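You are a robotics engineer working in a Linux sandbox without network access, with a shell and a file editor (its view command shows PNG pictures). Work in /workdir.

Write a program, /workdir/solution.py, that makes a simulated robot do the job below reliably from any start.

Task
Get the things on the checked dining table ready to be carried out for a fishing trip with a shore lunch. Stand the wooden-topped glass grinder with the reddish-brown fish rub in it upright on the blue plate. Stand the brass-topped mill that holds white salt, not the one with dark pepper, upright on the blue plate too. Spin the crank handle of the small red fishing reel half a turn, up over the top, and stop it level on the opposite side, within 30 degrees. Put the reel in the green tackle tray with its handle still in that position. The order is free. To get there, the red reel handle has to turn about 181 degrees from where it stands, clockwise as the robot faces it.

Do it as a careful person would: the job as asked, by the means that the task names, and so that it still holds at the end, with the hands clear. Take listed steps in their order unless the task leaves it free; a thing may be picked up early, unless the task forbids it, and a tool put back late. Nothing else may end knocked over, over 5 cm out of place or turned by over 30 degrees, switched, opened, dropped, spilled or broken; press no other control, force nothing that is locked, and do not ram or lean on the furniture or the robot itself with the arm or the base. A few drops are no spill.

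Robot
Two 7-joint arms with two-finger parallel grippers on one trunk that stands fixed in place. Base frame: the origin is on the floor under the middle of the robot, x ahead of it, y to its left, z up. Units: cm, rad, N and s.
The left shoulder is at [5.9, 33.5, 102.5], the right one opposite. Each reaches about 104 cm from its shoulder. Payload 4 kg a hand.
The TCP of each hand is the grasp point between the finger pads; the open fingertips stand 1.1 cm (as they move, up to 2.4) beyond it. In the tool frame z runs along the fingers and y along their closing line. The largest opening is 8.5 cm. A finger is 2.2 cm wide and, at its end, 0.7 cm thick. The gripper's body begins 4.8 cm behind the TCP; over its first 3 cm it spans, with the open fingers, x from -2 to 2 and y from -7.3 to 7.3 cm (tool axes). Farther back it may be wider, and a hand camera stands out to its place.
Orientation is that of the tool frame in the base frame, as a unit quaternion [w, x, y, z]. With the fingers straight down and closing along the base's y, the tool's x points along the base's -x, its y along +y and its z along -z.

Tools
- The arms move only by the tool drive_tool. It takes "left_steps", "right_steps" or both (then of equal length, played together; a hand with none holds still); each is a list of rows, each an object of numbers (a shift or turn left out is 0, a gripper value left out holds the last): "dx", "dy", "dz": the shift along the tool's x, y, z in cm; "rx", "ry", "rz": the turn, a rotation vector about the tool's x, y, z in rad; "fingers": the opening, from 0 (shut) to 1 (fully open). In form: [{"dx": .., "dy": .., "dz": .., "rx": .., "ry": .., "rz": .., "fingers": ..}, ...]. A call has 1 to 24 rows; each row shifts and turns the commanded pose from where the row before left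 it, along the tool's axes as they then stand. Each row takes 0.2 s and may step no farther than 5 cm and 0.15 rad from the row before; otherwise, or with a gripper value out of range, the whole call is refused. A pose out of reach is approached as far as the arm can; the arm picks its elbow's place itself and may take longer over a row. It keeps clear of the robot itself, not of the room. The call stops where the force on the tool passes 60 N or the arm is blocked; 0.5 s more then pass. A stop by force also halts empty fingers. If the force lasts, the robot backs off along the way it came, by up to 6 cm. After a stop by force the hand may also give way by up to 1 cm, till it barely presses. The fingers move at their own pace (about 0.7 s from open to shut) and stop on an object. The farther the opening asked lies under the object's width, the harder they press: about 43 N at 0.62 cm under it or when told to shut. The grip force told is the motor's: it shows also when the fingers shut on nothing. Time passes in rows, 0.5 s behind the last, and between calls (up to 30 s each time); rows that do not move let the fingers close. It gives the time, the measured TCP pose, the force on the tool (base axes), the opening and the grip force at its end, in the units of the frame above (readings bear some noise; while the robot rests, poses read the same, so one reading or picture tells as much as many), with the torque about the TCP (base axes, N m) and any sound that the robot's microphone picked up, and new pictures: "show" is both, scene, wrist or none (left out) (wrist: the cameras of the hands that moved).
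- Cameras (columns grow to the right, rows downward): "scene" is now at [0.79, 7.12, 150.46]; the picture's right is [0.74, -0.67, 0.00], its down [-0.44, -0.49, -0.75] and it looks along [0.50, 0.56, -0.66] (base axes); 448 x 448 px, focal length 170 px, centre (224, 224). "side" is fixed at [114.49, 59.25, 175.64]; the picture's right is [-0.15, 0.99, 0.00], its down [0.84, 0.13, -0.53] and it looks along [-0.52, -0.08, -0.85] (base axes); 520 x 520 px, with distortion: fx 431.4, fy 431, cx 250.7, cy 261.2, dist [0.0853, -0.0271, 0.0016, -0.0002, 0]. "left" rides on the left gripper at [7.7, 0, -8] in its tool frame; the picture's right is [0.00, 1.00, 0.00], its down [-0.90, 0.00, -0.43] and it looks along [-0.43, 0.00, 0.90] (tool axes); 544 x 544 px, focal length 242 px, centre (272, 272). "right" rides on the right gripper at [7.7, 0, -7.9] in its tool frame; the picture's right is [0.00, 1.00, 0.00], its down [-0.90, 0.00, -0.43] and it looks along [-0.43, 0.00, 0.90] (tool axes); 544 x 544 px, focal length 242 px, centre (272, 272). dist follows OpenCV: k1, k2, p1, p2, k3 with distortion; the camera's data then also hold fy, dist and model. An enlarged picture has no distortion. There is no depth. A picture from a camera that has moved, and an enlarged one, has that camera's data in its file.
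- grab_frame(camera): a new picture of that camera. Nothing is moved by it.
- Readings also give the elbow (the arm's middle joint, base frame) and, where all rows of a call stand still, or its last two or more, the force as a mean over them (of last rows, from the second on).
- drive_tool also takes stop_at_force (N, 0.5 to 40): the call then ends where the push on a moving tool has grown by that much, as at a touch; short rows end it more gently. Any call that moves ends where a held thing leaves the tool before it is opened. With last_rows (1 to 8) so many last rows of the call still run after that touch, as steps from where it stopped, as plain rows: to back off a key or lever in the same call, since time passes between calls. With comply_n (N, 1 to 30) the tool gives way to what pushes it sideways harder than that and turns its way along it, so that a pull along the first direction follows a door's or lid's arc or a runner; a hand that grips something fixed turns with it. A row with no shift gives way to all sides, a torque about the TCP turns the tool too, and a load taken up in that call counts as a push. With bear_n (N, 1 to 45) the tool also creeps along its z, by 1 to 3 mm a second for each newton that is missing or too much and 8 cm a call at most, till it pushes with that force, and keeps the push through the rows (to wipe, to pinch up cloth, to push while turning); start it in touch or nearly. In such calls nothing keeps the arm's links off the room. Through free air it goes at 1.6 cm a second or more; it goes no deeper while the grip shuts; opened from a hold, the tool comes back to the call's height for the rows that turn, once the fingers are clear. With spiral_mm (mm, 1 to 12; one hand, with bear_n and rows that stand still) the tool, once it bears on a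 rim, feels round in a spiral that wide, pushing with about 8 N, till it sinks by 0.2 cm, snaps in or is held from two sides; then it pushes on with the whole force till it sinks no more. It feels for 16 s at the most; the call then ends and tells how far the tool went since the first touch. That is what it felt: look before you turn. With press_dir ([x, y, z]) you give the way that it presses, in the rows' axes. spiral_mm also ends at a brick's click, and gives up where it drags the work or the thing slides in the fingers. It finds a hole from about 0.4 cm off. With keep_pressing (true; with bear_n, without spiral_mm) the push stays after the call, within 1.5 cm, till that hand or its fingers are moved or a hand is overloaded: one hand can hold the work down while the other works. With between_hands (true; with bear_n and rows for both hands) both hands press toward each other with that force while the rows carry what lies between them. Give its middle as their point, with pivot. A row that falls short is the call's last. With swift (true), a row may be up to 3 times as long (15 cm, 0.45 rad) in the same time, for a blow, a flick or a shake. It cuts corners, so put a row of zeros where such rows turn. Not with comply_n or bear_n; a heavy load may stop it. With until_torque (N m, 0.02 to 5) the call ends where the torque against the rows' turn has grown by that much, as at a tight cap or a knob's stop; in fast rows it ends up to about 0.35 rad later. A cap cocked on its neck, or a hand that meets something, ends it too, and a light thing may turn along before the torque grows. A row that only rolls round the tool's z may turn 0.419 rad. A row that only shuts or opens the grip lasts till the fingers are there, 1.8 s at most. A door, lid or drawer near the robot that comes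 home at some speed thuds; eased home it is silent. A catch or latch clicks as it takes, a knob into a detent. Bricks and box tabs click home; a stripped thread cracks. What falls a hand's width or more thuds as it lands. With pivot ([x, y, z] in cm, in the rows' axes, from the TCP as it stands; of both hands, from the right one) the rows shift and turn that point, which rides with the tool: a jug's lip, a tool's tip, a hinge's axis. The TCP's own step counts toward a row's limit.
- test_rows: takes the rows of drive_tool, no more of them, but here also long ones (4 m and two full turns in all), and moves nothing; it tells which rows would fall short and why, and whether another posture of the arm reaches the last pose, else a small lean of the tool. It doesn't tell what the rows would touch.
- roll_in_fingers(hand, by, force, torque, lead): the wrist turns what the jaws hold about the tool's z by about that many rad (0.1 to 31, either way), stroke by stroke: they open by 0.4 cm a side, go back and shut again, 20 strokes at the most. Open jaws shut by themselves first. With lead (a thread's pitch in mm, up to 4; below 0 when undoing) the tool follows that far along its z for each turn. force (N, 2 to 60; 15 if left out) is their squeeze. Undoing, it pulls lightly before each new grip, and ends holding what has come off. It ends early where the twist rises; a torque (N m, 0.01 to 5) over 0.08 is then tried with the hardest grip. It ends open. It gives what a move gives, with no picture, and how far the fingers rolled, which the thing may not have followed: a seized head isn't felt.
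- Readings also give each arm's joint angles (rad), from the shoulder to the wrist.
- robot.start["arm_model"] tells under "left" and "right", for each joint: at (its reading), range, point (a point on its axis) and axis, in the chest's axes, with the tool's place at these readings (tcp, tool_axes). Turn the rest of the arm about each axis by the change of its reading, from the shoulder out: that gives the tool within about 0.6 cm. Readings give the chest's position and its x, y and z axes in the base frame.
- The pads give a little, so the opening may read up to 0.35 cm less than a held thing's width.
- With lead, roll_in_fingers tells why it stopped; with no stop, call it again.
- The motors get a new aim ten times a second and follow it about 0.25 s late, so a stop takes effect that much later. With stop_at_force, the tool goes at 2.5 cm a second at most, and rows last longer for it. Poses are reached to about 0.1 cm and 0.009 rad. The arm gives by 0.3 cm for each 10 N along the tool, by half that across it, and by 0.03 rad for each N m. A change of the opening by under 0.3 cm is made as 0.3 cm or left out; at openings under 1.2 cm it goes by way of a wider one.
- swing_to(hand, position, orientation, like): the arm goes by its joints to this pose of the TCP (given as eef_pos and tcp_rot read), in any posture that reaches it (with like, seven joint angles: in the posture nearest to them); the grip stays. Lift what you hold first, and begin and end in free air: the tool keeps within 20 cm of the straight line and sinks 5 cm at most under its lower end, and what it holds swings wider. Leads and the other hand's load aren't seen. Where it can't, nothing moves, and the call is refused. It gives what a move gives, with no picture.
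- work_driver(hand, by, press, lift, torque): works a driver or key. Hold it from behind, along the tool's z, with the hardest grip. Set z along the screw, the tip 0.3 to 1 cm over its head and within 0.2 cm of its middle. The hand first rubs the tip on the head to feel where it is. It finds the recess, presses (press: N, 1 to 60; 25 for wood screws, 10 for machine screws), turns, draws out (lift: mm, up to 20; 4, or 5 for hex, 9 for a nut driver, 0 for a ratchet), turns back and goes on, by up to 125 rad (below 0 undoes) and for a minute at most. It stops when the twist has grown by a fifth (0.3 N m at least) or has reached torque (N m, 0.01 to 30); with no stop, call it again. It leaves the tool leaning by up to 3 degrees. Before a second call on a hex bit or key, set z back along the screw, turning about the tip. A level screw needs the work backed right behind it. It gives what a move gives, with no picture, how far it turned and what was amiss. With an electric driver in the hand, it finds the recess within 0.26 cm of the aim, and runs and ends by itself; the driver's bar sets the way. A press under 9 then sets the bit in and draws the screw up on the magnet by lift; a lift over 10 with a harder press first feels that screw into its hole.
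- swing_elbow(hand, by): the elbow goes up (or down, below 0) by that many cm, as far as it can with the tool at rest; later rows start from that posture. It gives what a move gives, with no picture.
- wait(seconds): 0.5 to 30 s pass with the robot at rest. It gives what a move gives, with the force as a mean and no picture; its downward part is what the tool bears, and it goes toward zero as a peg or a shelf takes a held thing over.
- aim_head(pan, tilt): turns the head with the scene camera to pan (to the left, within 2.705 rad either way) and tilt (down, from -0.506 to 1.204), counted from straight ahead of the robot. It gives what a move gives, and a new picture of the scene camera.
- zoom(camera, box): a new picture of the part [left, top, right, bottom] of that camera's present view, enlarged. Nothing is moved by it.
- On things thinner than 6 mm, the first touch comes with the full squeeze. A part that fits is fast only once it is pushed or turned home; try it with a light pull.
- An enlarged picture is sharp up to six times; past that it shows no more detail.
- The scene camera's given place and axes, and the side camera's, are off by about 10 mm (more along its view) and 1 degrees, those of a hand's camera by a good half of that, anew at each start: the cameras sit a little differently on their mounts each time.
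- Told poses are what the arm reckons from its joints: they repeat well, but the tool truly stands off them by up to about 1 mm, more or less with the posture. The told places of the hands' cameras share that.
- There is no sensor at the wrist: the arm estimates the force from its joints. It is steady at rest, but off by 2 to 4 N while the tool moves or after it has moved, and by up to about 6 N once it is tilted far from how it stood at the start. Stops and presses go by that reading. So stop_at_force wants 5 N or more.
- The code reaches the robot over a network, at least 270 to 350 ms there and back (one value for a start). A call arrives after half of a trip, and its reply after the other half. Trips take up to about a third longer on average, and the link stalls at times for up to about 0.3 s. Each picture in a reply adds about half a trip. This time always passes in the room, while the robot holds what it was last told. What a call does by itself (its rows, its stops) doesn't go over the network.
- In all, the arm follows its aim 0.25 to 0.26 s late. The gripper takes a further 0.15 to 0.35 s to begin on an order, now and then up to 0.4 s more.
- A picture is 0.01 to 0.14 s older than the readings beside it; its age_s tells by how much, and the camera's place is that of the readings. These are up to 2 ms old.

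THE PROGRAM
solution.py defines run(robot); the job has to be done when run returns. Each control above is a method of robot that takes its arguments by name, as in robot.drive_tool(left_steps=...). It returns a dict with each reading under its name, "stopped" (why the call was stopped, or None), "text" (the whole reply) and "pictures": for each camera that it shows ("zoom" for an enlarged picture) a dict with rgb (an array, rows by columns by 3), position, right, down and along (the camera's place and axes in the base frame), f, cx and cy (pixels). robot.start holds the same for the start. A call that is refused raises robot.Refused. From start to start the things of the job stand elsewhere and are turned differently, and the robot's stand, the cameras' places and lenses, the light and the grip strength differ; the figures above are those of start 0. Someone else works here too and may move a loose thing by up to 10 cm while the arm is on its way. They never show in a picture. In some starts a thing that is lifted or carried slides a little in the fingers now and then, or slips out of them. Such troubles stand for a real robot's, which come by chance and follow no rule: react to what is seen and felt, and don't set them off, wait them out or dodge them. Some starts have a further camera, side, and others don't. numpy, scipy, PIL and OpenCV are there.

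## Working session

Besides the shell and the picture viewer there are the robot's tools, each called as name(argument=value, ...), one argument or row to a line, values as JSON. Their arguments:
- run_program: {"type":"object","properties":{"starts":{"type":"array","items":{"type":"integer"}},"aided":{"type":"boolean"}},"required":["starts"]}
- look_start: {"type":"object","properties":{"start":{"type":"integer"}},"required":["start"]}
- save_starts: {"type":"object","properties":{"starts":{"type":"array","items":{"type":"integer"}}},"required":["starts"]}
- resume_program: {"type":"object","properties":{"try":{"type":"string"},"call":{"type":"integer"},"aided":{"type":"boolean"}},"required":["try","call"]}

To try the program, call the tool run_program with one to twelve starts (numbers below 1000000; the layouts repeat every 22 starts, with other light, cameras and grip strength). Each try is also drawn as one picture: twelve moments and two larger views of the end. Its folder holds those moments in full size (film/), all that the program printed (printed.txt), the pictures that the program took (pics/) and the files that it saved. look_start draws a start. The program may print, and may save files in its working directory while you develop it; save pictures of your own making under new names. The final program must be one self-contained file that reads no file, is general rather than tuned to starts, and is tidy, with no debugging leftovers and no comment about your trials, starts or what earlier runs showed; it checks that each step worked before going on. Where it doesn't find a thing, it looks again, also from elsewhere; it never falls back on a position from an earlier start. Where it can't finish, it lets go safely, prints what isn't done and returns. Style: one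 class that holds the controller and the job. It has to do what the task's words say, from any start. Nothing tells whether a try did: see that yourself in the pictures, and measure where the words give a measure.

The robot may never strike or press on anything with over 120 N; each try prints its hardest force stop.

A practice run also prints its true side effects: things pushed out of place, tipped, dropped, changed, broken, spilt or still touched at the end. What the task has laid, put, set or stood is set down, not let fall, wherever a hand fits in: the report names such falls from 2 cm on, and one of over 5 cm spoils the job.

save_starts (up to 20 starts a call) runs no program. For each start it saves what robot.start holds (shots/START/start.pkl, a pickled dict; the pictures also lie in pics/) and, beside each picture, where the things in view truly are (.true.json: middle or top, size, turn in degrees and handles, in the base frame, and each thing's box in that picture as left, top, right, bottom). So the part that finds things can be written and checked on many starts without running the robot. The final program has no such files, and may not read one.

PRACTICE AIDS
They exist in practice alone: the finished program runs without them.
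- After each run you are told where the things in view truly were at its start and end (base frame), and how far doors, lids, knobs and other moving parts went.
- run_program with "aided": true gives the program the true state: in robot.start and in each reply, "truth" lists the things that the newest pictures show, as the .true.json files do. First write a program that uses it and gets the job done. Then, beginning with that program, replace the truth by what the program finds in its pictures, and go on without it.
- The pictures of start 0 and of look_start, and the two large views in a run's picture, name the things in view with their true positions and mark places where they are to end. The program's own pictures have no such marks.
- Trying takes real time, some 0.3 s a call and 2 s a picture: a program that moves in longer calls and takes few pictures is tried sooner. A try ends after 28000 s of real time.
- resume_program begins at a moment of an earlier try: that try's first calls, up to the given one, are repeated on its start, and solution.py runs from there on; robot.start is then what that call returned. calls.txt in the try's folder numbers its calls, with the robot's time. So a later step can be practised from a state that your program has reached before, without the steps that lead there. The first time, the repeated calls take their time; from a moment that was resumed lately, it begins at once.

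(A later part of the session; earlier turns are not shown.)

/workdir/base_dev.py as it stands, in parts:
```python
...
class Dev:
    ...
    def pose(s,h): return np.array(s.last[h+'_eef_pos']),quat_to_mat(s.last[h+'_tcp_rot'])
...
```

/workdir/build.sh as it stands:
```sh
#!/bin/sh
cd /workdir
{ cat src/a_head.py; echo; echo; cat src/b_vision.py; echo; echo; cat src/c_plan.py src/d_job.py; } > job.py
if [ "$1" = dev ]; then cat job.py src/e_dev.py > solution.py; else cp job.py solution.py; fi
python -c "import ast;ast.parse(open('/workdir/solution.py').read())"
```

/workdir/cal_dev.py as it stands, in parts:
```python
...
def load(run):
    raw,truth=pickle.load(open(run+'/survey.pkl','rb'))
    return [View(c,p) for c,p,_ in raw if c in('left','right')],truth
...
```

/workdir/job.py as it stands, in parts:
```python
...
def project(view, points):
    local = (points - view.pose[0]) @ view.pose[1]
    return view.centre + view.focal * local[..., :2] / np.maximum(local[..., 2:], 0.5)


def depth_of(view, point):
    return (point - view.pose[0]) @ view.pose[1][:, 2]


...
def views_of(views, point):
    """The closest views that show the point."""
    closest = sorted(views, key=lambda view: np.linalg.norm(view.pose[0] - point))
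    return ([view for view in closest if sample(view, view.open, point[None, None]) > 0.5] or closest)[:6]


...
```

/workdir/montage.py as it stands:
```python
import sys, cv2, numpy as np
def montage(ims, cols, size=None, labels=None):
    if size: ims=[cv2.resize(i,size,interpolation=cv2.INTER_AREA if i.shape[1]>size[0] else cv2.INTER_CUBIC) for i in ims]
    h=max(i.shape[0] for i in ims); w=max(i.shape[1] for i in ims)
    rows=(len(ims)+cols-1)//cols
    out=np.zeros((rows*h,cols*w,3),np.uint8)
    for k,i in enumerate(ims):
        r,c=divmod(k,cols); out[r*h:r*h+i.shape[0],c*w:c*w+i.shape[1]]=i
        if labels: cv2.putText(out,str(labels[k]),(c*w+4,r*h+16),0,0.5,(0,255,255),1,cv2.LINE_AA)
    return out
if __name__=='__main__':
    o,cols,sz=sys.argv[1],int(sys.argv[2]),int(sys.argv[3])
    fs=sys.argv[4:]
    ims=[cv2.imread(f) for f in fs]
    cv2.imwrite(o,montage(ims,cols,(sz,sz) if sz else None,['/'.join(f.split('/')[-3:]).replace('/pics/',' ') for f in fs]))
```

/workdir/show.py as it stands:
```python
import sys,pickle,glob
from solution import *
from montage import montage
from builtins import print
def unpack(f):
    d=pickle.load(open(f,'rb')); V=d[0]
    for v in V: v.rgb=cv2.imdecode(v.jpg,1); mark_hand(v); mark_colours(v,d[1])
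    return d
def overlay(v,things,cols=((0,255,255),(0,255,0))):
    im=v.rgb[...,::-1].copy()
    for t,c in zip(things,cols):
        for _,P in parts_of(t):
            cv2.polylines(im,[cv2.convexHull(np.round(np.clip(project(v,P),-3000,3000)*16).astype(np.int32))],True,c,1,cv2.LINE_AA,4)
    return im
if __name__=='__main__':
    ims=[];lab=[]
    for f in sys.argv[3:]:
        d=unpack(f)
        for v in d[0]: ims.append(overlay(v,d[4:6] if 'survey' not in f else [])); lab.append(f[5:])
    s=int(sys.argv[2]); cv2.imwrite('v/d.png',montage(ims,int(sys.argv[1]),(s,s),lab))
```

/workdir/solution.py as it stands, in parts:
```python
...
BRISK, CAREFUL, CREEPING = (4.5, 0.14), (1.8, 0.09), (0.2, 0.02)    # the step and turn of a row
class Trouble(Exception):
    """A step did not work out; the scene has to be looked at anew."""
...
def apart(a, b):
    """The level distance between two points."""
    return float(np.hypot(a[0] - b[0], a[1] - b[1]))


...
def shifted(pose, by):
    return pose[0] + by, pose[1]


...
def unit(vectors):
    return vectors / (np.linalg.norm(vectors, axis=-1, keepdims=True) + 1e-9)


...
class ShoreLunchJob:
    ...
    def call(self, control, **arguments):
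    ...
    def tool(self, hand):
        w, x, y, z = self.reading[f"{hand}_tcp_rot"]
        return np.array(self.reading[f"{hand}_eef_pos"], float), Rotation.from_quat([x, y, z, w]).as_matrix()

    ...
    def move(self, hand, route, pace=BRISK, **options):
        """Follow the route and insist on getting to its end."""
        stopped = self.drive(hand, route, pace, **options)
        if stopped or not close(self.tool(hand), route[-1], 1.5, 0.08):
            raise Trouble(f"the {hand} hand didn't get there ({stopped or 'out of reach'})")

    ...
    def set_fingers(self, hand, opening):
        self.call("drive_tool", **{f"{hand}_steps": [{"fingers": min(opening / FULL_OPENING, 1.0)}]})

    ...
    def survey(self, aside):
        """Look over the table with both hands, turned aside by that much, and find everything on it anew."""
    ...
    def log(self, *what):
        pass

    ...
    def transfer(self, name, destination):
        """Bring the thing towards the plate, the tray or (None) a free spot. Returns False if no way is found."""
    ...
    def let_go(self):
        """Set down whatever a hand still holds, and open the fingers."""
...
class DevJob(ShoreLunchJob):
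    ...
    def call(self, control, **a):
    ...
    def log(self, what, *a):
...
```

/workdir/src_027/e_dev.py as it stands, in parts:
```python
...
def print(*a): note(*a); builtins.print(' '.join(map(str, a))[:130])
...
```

View /workdir/v/d.png

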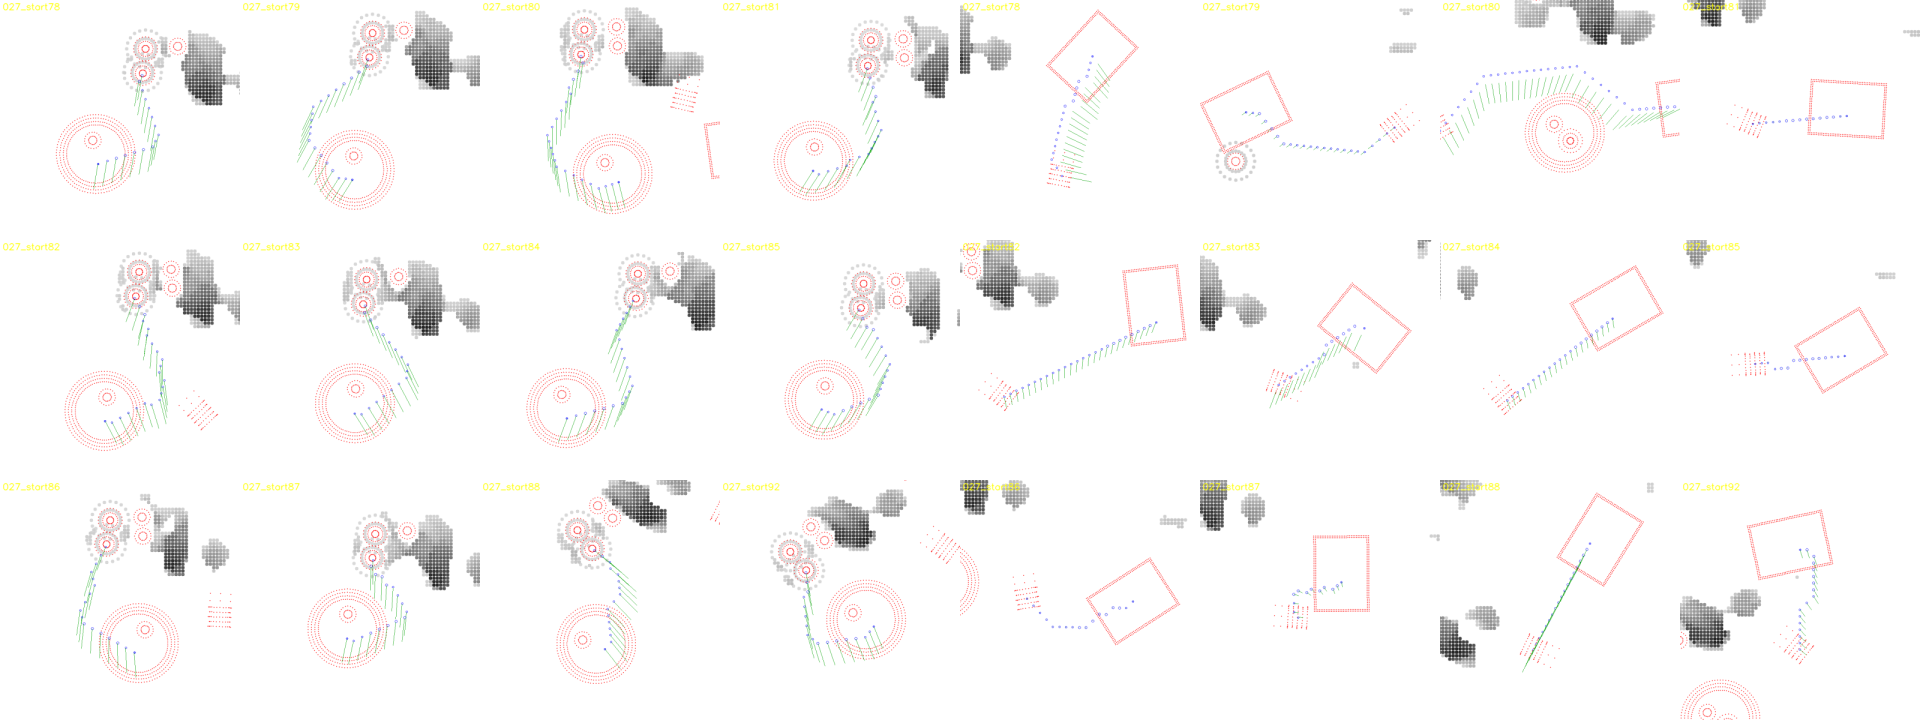

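```bash
cd /workdir && cat crop_reel.py; cat > crop.py <<'E'
import sys
from show import *
ims=[];lab=[]
name=sys.argv[1]
for f in sys.argv[2:]:
    V,cloth,things,truth=unpack(f)[:4]; T=truth[name]; print(T)
    c=np.array(T['centre'])
    for v in views_of(V,c)[:6]:
        p=project(v,c); r=v.focal*9/depth_of(v,c)
        M=np.array([[150/r,0,150-p[0]*150/r],[0,150/r,150-p[1]*150/r]])
        ims.append(cv2.warpAffine(v.rgb[...,::-1],M,(300,300),flags=cv2.INTER_CUBIC)); lab.append(f[-14:])
cv2.imwrite('v/d.png',montage(ims,6,(300,300),lab))
E
python crop.py "brass salt mill" runs/027_start79/114_survey.pkl runs/027_start79/358_survey.pkl
```

```text
import sys
from show import *
ims=[];lab=[]
for f in sys.argv[1:]:
    V,cloth,things,truth=unpack(f)[:4]
    c=np.array(truth['casting reel']['centre'])
    print(f,{k:v for k,v in truth['casting reel'].items() if k!='box'})
    for v in views_of(V,c)[:5]:
        u=project(v,c); r=10*v.focal/depth_of(v,c)
        M=np.array([[160/r,0,160-u[0]*160/r],[0,160/r,160-u[1]*160/r]])
        ims.append(cv2.warpAffine(v.rgb[...,::-1].copy(),M,(320,320),flags=cv2.INTER_CUBIC)); lab.append(f[9:21])
cv2.imwrite('v/d.png',montage(ims,5,(320,320),lab))
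{'name': 'brass salt mill', 'centre': [90.7, 24.7, 79.5], 'size': [7.0, 7.0, 9.5], 'yaw': 6.0, 'tilt': 90, 'foot_top_z': [75.5, 83.5]}
{'name': 'brass salt mill', 'centre': [90.7, 24.7, 79.5], 'size': [7.0, 7.0, 9.5], 'yaw': 6.0, 'tilt': 90, 'foot_top_z': [75.5, 83.5]}
```

View /workdir/v/d.png

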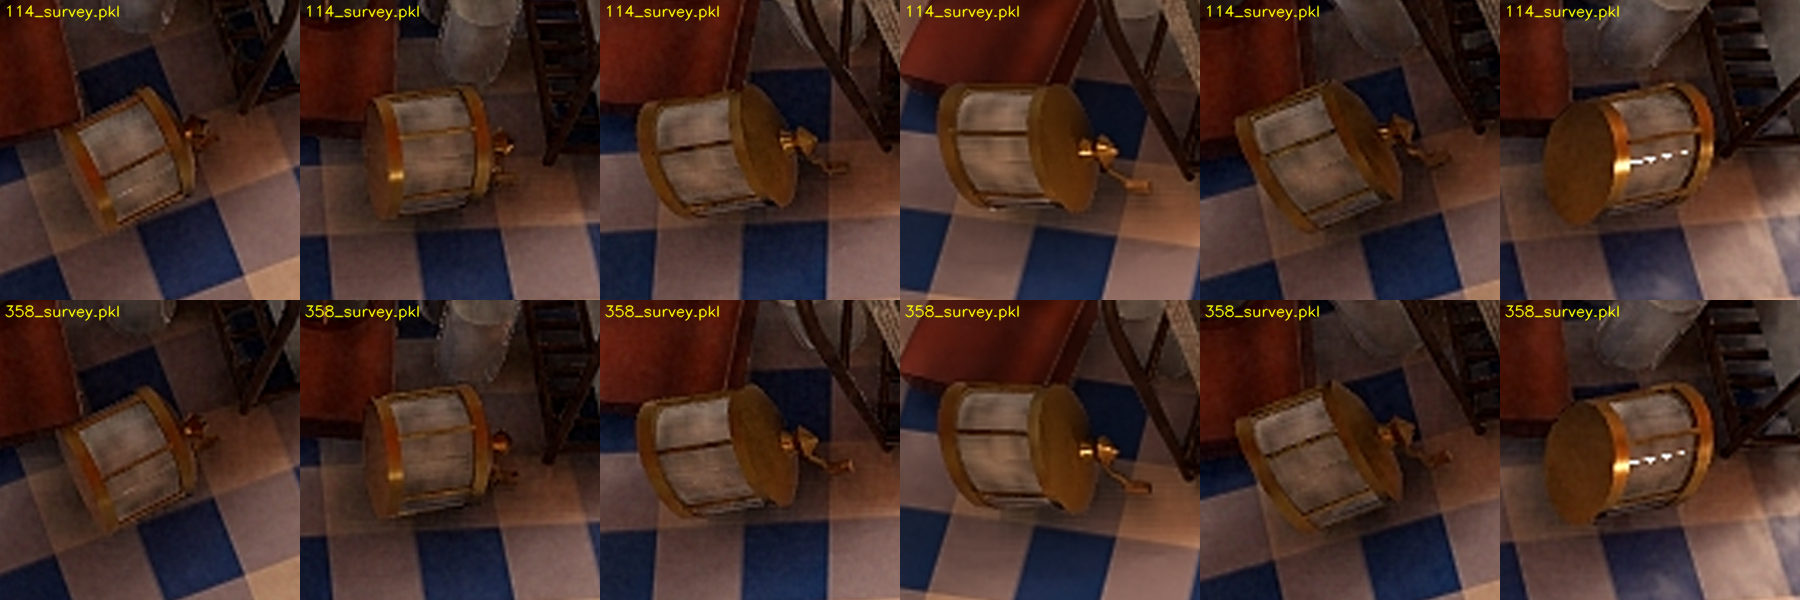

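```bash
cd /workdir && cat src/f_stress.py; cat > src/g_stress.py <<'E'


class Stress(DevJob):
    todo = ['grinder', 'mill']
    def load_has_slid(self, view):
        slid = super().load_has_slid(view)
        name = self.load.name
        if name in self.todo:
            plate = self.things['plate'].pose[0]; p = self.things[name].pose[0]
            if apart(p, plate) < 16:
                rng = np.random.default_rng(int(p[0] * 1000))
                want = rng.uniform(9.5, 13.0)
                to = plate + want * unit((p - plate) * [1, 1, 0]); to[2] = max(p[2], 79.4)
                self.move(self.load.hand, [shifted(self.tool(self.load.hand), to - p)], CAREFUL)
                self.set_fingers(self.load.hand, 8.5)
                self.call('wait', seconds=2)
                self.todo.remove(name); print('released', name, round(want, 1))
                self.load = None
                raise Trouble('released')
        return slid
    def run(self):
        for name in ('mill', 'grinder'):
            try:
                self.survey(0); self.log('survey')
                self.transfer(name, 'plate')
            except Trouble as t:
                print(t); self.let_go()
        self.survey(0); self.log('survey')


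def run(robot):
    Stress(robot).run()
E
./build.sh dev && cat src/g_stress.py >> solution.py
```

```text
class StressJob(DevJob):
    """Lets the reel fall once near the tray's rim, to practise the recovery."""
    pending = True
    def bring(self, name, container):
        if name == 'reel': super().bring(name, container)
    def deliver(self, destination):
        self.load.goal = destination
        return super().deliver(destination)
    def undone(self):
        return [t for t in super().undone() if 'reel' in t]
    def drive(self, hand, route, pace, opening=None, **options):
        if self.pending and self.load is not None and self.load.name == 'reel' and getattr(self.load, 'goal', None) == 'tray':
            tray = self.things['tray']
            for k, pose in enumerate(route):
                local = (compose(pose, self.load.grip)[0] - tray.pose[0]) @ tray.pose[1]
                outside = max(abs(local[0]) - 11, abs(local[1]) - 8)
                if outside < self.offset:
                    super().drive(hand, route[:k + 1], pace)
                    self.pending = False
                    print('STRESS drop at %.1f outside' % outside)
                    self.set_fingers(hand, self.gap(hand) + 1.5)
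                    super().drive(hand, [backed(self.tool(hand), 6)], CAREFUL)
                    return 'the held thing left the tool'
        return super().drive(hand, route, pace, opening, **options)


def run(robot):
    job = StressJob(robot)
    if robot.start['time'] > 5: job.crank_goal = np.pi; job.direction = 0.75 if robot.start['head pan, tilt'][0] > 0.5 else 0.0; job.pending = False
    else: job.offset = np.random.default_rng(int(robot.start['pictures']['left']['rgb'].sum())).uniform(-4, 4)
    job.run()
```

run_program(
  starts=[0,1,2,3,5,7,9,12],
  aided=true,
)

```text
start 0: the program ran to its end; ended at 304 s after 145 calls; force stops 0; side effects: spice grinder tipped; brass mill tipped; picture: runs/028_start0/film.png
truly, at the start (base frame, cm): spice grinder middle [55.0, 65.8, 81.8], turned 151.0 degrees; enamel plate middle [21.0, 89.9, 77.1], turned -137.0 degrees; brass salt mill middle [48.5, 91.2, 82.7], turned 37.0 degrees; red reel handle middle [56.3, 49.1, 80.0], turned to 88.9 degrees (shut 0.0, open 360.0); casting reel middle [59.0, 52.8, 79.3], turned -26.0 degrees; sorting tray middle [90.9, 33.0, 77.5], turned -31.0 degrees; pack of napkins middle [64.1, 77.7, 87.4], turned 42.0 degrees; pack of napkins middle [62.8, 79.0, 87.4], turned 42.0 degrees; candle glass middle [68.2, 66.1, 79.6], turned 45.0 degrees; napkin holder middle [62.2, 78.3, 84.5], turned 42.0 degrees; salt grinder middle [57.7, 85.4, 81.8], turned 65.0 degrees; pepper grinder middle [61.4, 89.7, 81.8], turned 65.0 degrees; mill stand middle [51.4, 93.4, 77.0], turned 37.0 degrees; brass pepper mill middle [54.3, 95.6, 82.7], turned 37.0 degrees
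truly, at the end (base frame, cm): spice grinder middle [34.6, 74.5, 78.4], turned -149.0 degrees; enamel plate middle [21.0, 89.9, 77.1], turned -137.0 degrees; brass salt mill middle [47.6, 141.8, 79.5], turned -98.0 degrees; red reel handle middle [56.3, 49.1, 80.0], turned to 88.9 degrees (shut 0.0, open 360.0); casting reel middle [59.0, 52.8, 79.3], turned -26.0 degrees; sorting tray middle [90.9, 33.0, 77.5], turned -31.0 degrees; brass pepper mill middle [54.3, 95.6, 82.7], turned 37.0 degrees; salt grinder middle [57.7, 85.4, 81.8], turned 65.0 degrees; mill stand middle [51.4, 93.4, 77.0], turned 37.0 degrees; pack of napkins middle [62.8, 79.0, 87.4], turned 42.0 degrees; pepper grinder middle [61.4, 89.7, 81.8], turned 65.0 degrees; pack of napkins middle [64.1, 77.7, 87.4], turned 42.0 degrees; napkin holder middle [62.2, 78.3, 84.5], turned 42.0 degrees
truly, parts that move: red reel handle turns from 0 (shut) to 360 (open) degrees: 88.9 at the start, 88.9 to 88.9 on the way, 88.9 at the end
released mill 11.3
released
#88 179s survey MISSING ['mill']
released grinder 12.1
released
#145 303s survey MISSING ['mill', 'grinder']

start 1: the program ran to its end; ended at 274 s after 135 calls; force stops 0; side effects: none; picture: runs/028_start1/film.png
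truly, at the start (base frame, cm): spice grinder middle [81.4, 4.4, 81.8], turned 12.0 degrees; enamel plate middle [66.7, 39.9, 77.1], turned -143.0 degrees; brass salt mill middle [95.0, 26.3, 82.7], turned -8.0 degrees; red reel handle middle [90.4, -20.2, 80.0], turned to 88.9 degrees (shut 0.0, open 360.0); casting reel middle [92.1, -16.0, 79.3], turned -11.0 degrees; sorting tray middle [72.6, -29.7, 77.5], turned 5.0 degrees
truly, at the end (base frame, cm): spice grinder middle [79.5, 9.1, 81.8], turned 5.0 degrees; enamel plate middle [66.7, 39.9, 77.1], turned -143.0 degrees; brass salt mill middle [86.3, 25.4, 80.7], turned -83.0 degrees; red reel handle middle [90.4, -20.2, 80.0], turned to 88.9 degrees (shut 0.0, open 360.0); casting reel middle [92.1, -16.0, 79.3], turned -11.0 degrees; sorting tray middle [72.6, -29.7, 77.5], turned 5.0 degrees; crankbait lure middle [88.0, -61.0, 77.1], turned -18.0 degrees; crankbait lure middle [87.9, -67.8, 77.1], turned -22.0 degrees
truly, parts that move: red reel handle turns from 0 (shut) to 360 (open) degrees: 88.9 at the start, 88.9 to 88.9 on the way, 88.9 at the end
#46 101s load mill shift [ 0.   0.  -1.9] turn [0. 0. 0.] gap 6.84 [92.8 25.  79.1] q 0.73 ERR [-0.42 -0.37  1.09]
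the left hand didn't get there (stopped in row 3 (left hand): the held thing left the tool; the commanded pose is now the measured
#100 216s load grinder shift [ 0.   0.  -3.2] turn [0. 0. 0.] gap 4.64 [79.7  8.8 76.2] q 0.68 ERR [-0.02 -0.24  0.17]

start 2: the program ran to its end; ended at 273 s after 134 calls; force stops 0; side effects: spice grinder tipped; picture: runs/028_start2/film.png
truly, at the start (base frame, cm): spice grinder middle [74.1, 14.5, 81.8], turned -21.0 degrees; enamel plate middle [81.1, 44.6, 77.1], turned 179.0 degrees; brass salt mill middle [98.8, 34.3, 82.7], turned -8.0 degrees; red reel handle middle [74.0, 3.0, 80.0], turned to 88.9 degrees (shut 0.0, open 360.0); casting reel middle [70.0, 0.9, 79.3], turned 128.0 degrees; sorting tray middle [73.5, -30.7, 77.5], turned -78.0 degrees
truly, at the end (base frame, cm): spice grinder middle [79.3, 44.7, 78.8], turned -6.0 degrees; enamel plate middle [81.1, 44.7, 77.1], turned 178.0 degrees; brass salt mill middle [84.7, 42.4, 81.7], turned -29.0 degrees; red reel handle middle [74.0, 3.0, 80.0], turned to 88.9 degrees (shut 0.0, open 360.0); casting reel middle [70.0, 0.9, 79.3], turned 128.0 degrees; sorting tray middle [73.5, -30.7, 77.5], turned -78.0 degrees; crankbait lure middle [88.0, -66.0, 77.1], turned -18.0 degrees
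truly, parts that move: red reel handle turns from 0 (shut) to 360 (open) degrees: 88.9 at the start, 88.9 to 88.9 on the way, 88.9 at the end
released mill 10.2
released
released grinder 11.0
released
#134 273s survey MISSING ['grinder']

start 3: the program ran to its end; ended at 269 s after 139 calls; force stops 0; side effects: brass mill tipped; brass salt mill was let fall 3 cm into its place; picture: runs/028_start3/film.png
truly, at the start (base frame, cm): spice grinder middle [100.4, 24.3, 81.8], turned 98.0 degrees; enamel plate middle [66.0, 12.4, 77.1], turned -77.0 degrees; brass salt mill middle [98.8, 13.5, 82.7], turned -8.0 degrees; red reel handle middle [64.4, -20.6, 80.0], turned to 88.9 degrees (shut 0.0, open 360.0); casting reel middle [66.8, -16.8, 79.3], turned -21.0 degrees; sorting tray middle [96.1, -42.2, 77.5], turned 121.0 degrees
truly, at the end (base frame, cm): spice grinder middle [97.1, 25.6, 81.8], turned 98.0 degrees; enamel plate middle [66.0, 12.4, 77.1], turned -76.0 degrees; brass salt mill middle [85.6, 10.6, 79.5], turned 86.0 degrees; red reel handle middle [64.4, -20.6, 80.0], turned to 88.9 degrees (shut 0.0, open 360.0); casting reel middle [66.8, -16.8, 79.3], turned -21.0 degrees; sorting tray middle [96.1, -42.2, 77.5], turned 121.0 degrees; crankbait lure middle [88.0, -61.0, 77.1], turned -18.0 degrees; crankbait lure middle [87.9, -67.8, 77.1], turned -22.0 degrees
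truly, parts that move: red reel handle turns from 0 (shut) to 360 (open) degrees: 88.9 at the start, 88.9 to 88.9 on the way, 88.9 at the end
released mill 12.0
released
#90 165s survey MISSING ['mill']
#104 216s load grinder shift [ 0.   0.  -2.7] turn [0. 0. 0.] gap 4.64 [96.4 25.7 77. ] q 0.74 ERR [-0.57  0.04  1.03]
#139 269s survey MISSING ['mill']

start 5: the program ran to its end; ended at 286 s after 144 calls; force stops 0; side effects: spice grinder tipped; spice grinder was dropped, not set down; spice grinder was let fall 6 cm into its place; picture: runs/028_start5/film.png
truly, at the start (base frame, cm): spice grinder middle [84.9, 8.2, 81.8], turned -38.0 degrees; enamel plate middle [66.5, 41.4, 77.1], turned -66.0 degrees; brass salt mill middle [98.8, 26.4, 82.7], turned -8.0 degrees; red reel handle middle [81.8, -15.6, 80.0], turned to 88.9 degrees (shut 0.0, open 360.0); casting reel middle [83.0, -11.3, 79.3], turned -5.0 degrees; sorting tray middle [73.2, -28.4, 77.5], turned -6.0 degrees
truly, at the end (base frame, cm): spice grinder middle [76.8, 24.7, 78.4], turned -146.0 degrees; enamel plate middle [66.4, 41.5, 77.1], turned -67.0 degrees; brass salt mill middle [80.7, 36.5, 81.7], turned -14.0 degrees; red reel handle middle [81.8, -15.6, 80.0], turned to 88.9 degrees (shut 0.0, open 360.0); casting reel middle [83.0, -11.3, 79.3], turned -5.0 degrees; sorting tray middle [73.2, -28.4, 77.5], turned -6.0 degrees; crankbait lure middle [88.0, -56.0, 77.1], turned -18.0 degrees; crankbait lure middle [87.9, -62.8, 77.1], turned -22.0 degrees
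truly, parts that move: red reel handle turns from 0 (shut) to 360 (open) degrees: 88.9 at the start, 88.9 to 88.9 on the way, 88.9 at the end
released mill 13.0
released
released grinder 12.2
released
#144 286s survey MISSING ['grinder']

start 7: the program ran to its end; ended at 276 s after 139 calls; force stops 0; side effects: none; picture: runs/028_start7/film.png
truly, at the start (base frame, cm): spice grinder middle [78.5, 4.2, 81.8], turned 165.0 degrees; enamel plate middle [66.0, 26.2, 77.1], turned 20.0 degrees; brass salt mill middle [98.8, 9.3, 82.7], turned -8.0 degrees; red reel handle middle [64.4, -32.0, 80.0], turned to 88.9 degrees (shut 0.0, open 360.0); casting reel middle [68.5, -33.8, 79.3], turned -103.0 degrees; sorting tray middle [67.3, -59.1, 77.5], turned 94.0 degrees
truly, at the end (base frame, cm): spice grinder middle [74.3, 8.4, 81.9], turned 167.0 degrees; enamel plate middle [65.7, 26.3, 77.1], turned 21.0 degrees; brass salt mill middle [78.4, 18.9, 81.8], turned -10.0 degrees; red reel handle middle [64.4, -32.0, 80.0], turned to 88.9 degrees (shut 0.0, open 360.0); casting reel middle [68.5, -33.8, 79.3], turned -103.0 degrees; sorting tray middle [67.3, -59.1, 77.5], turned 94.0 degrees; crankbait lure middle [88.0, -66.0, 77.1], turned -18.0 degrees; crankbait lure middle [87.9, -72.8, 77.1], turned -22.0 degrees
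truly, parts that move: red reel handle turns from 0 (shut) to 360 (open) degrees: 88.9 at the start, 88.9 to 88.9 on the way, 88.9 at the end
released mill 12.0
released
#104 218s load grinder shift [ 0.   0.  -2.9] turn [0. 0. 0.] gap 4.71 [74.4  8.5 76.4] q 0.73 ERR [ 0.   -0.03  0.41]

start 9: the program ran to its end; ended at 282 s after 144 calls; force stops 0; side effects: spice grinder tipped; picture: runs/028_start9/film.png
truly, at the start (base frame, cm): spice grinder middle [71.9, 14.3, 81.8], turned 2.0 degrees; enamel plate middle [69.5, 49.9, 77.1], turned -164.0 degrees; brass salt mill middle [91.8, 31.3, 82.7], turned -8.0 degrees; red reel handle middle [89.3, -14.3, 80.0], turned to 88.9 degrees (shut 0.0, open 360.0); casting reel middle [85.4, -16.6, 79.3], turned 132.0 degrees; sorting tray middle [84.5, -35.6, 77.5], turned -20.0 degrees
truly, at the end (base frame, cm): spice grinder middle [64.9, 29.9, 78.4], turned -17.0 degrees; enamel plate middle [69.5, 49.9, 77.1], turned -164.0 degrees; brass salt mill middle [72.4, 46.7, 81.7], turned -32.0 degrees; red reel handle middle [89.3, -14.3, 80.0], turned to 88.9 degrees (shut 0.0, open 360.0); casting reel middle [85.4, -16.6, 79.3], turned 132.0 degrees; sorting tray middle [84.5, -35.6, 77.5], turned -20.0 degrees; crankbait lure middle [88.0, -56.0, 77.1], turned -18.0 degrees; crankbait lure middle [87.9, -62.8, 77.1], turned -22.0 degrees
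truly, parts that move: red reel handle turns from 0 (shut) to 360 (open) degrees: 88.9 at the start, 88.9 to 88.9 on the way, 88.9 at the end
#43 96s load mill shift [ 0.   0.  -1.5] turn [0. 0. 0.] gap 6.77 [91.4 31.1 78.6] q 0.74 ERR [0.06 0.12 0.58]
released mill 10.7
released
released grinder 11.7
released
#144 282s survey MISSING ['grinder']

start 12: the program ran to its end; ended at 266 s after 140 calls; force stops 0; side effects: spice grinder tipped; picture: runs/028_start12/film.png
truly, at the start (base frame, cm): spice grinder middle [76.5, 13.7, 81.8], turned -80.0 degrees; enamel plate middle [75.4, 50.5, 77.1], turned 95.0 degrees; brass salt mill middle [98.8, 36.9, 82.7], turned -8.0 degrees; red reel handle middle [64.0, -14.5, 80.0], turned to 88.9 degrees (shut 0.0, open 360.0); casting reel middle [59.8, -12.8, 79.3], turned 79.0 degrees; sorting tray middle [94.6, -22.4, 77.5], turned 137.0 degrees
truly, at the end (base frame, cm): spice grinder middle [73.6, 30.4, 78.4], turned -6.0 degrees; enamel plate middle [75.3, 50.5, 77.1], turned 96.0 degrees; brass salt mill middle [87.4, 42.8, 81.9], turned -29.0 degrees; red reel handle middle [64.0, -14.5, 80.0], turned to 88.9 degrees (shut 0.0, open 360.0); casting reel middle [59.8, -12.8, 79.3], turned 79.0 degrees; sorting tray middle [94.6, -22.4, 77.5], turned 137.0 degrees; crankbait lure middle [88.0, -61.0, 77.1], turned -18.0 degrees; crankbait lure middle [87.9, -67.8, 77.1], turned -22.0 degrees
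truly, parts that move: red reel handle turns from 0 (shut) to 360 (open) degrees: 88.9 at the start, 88.9 to 88.9 on the way, 88.9 at the end
released mill 12.5
released
released grinder 12.1
released
#140 265s survey MISSING ['grinder']
```

```bash
cd /workdir && last(){ for s in "$@"; do ls runs/028_start$s/*_survey.pkl | tail -1; done; }; python crop.py "spice grinder" $(last 0 2 5 9 12); cp v/d.png v/d2.png; python crop.py "brass salt mill" $(last 2 3 5 7 9 12); for s in 2 5 7 9 12; do grep -A6 survey runs/028_start$s/log.txt | grep "  mill" | tail -1; done
```

```text
{'name': 'spice grinder', 'centre': [34.6, 74.5, 78.4], 'size': [4.8, 4.8, 11.7], 'yaw': -149.0, 'tilt': 90, 'foot_top_z': [75.2, 81.6]}
{'name': 'spice grinder', 'centre': [79.3, 44.7, 78.8], 'size': [4.8, 4.8, 11.7], 'yaw': -6.0, 'tilt': 90, 'foot_top_z': [75.4, 82.2]}
{'name': 'spice grinder', 'centre': [76.8, 24.7, 78.4], 'size': [4.8, 4.8, 11.7], 'yaw': -146.0, 'tilt': 90, 'foot_top_z': [75.3, 81.6]}
{'name': 'spice grinder', 'centre': [64.9, 29.9, 78.4], 'size': [4.8, 4.8, 11.7], 'yaw': -17.0, 'tilt': 90, 'foot_top_z': [75.8, 81.0]}
{'name': 'spice grinder', 'centre': [73.6, 30.4, 78.4], 'size': [4.8, 4.8, 11.7], 'yaw': -6.0, 'tilt': 90, 'foot_top_z': [75.6, 81.2]}
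{'name': 'brass salt mill', 'centre': [84.7, 42.4, 81.7], 'size': [7.0, 7.0, 9.5], 'yaw': -29.0, 'tilt': 9, 'foot_top_z': [76.4, 87.1]}
{'name': 'brass salt mill', 'centre': [85.6, 10.6, 79.5], 'size': [7.0, 7.0, 9.5], 'yaw': 86.0, 'tilt': 90, 'foot_top_z': [74.9, 84.1]}
{'name': 'brass salt mill', 'centre': [80.7, 36.5, 81.7], 'size': [7.0, 7.0, 9.5], 'yaw': -14.0, 'tilt': 23, 'foot_top_z': [75.9, 87.6]}
{'name': 'brass salt mill', 'centre': [78.4, 18.9, 81.8], 'size': [7.0, 7.0, 9.5], 'yaw': -10.0, 'tilt': 27, 'foot_top_z': [75.5, 88.1]}
{'name': 'brass salt mill', 'centre': [72.4, 46.7, 81.7], 'size': [7.0, 7.0, 9.5], 'yaw': -32.0, 'tilt': 9, 'foot_top_z': [76.4, 87.1]}
{'name': 'brass salt mill', 'centre': [87.4, 42.8, 81.9], 'size': [7.0, 7.0, 9.5], 'yaw': -29.0, 'tilt': 31, 'foot_top_z': [76.0, 87.8]}
      mill [84.8 42.4 76.5] q 0.64 ERR [0.13 0.05 0.07]
      mill [81.4 36.4 77. ] q 0.61 ERR [ 0.71 -0.12  1.11]
      mill [78.9 18.6 76.8] q 0.62 ERR [ 0.51 -0.32  1.34]
      mill [72.4 46.8 76.4] q 0.69 ERR [0.05 0.11 0.04]
      mill [88.3 42.4 76.8] q 0.51 ERR [ 0.86 -0.36  0.8 ]
```

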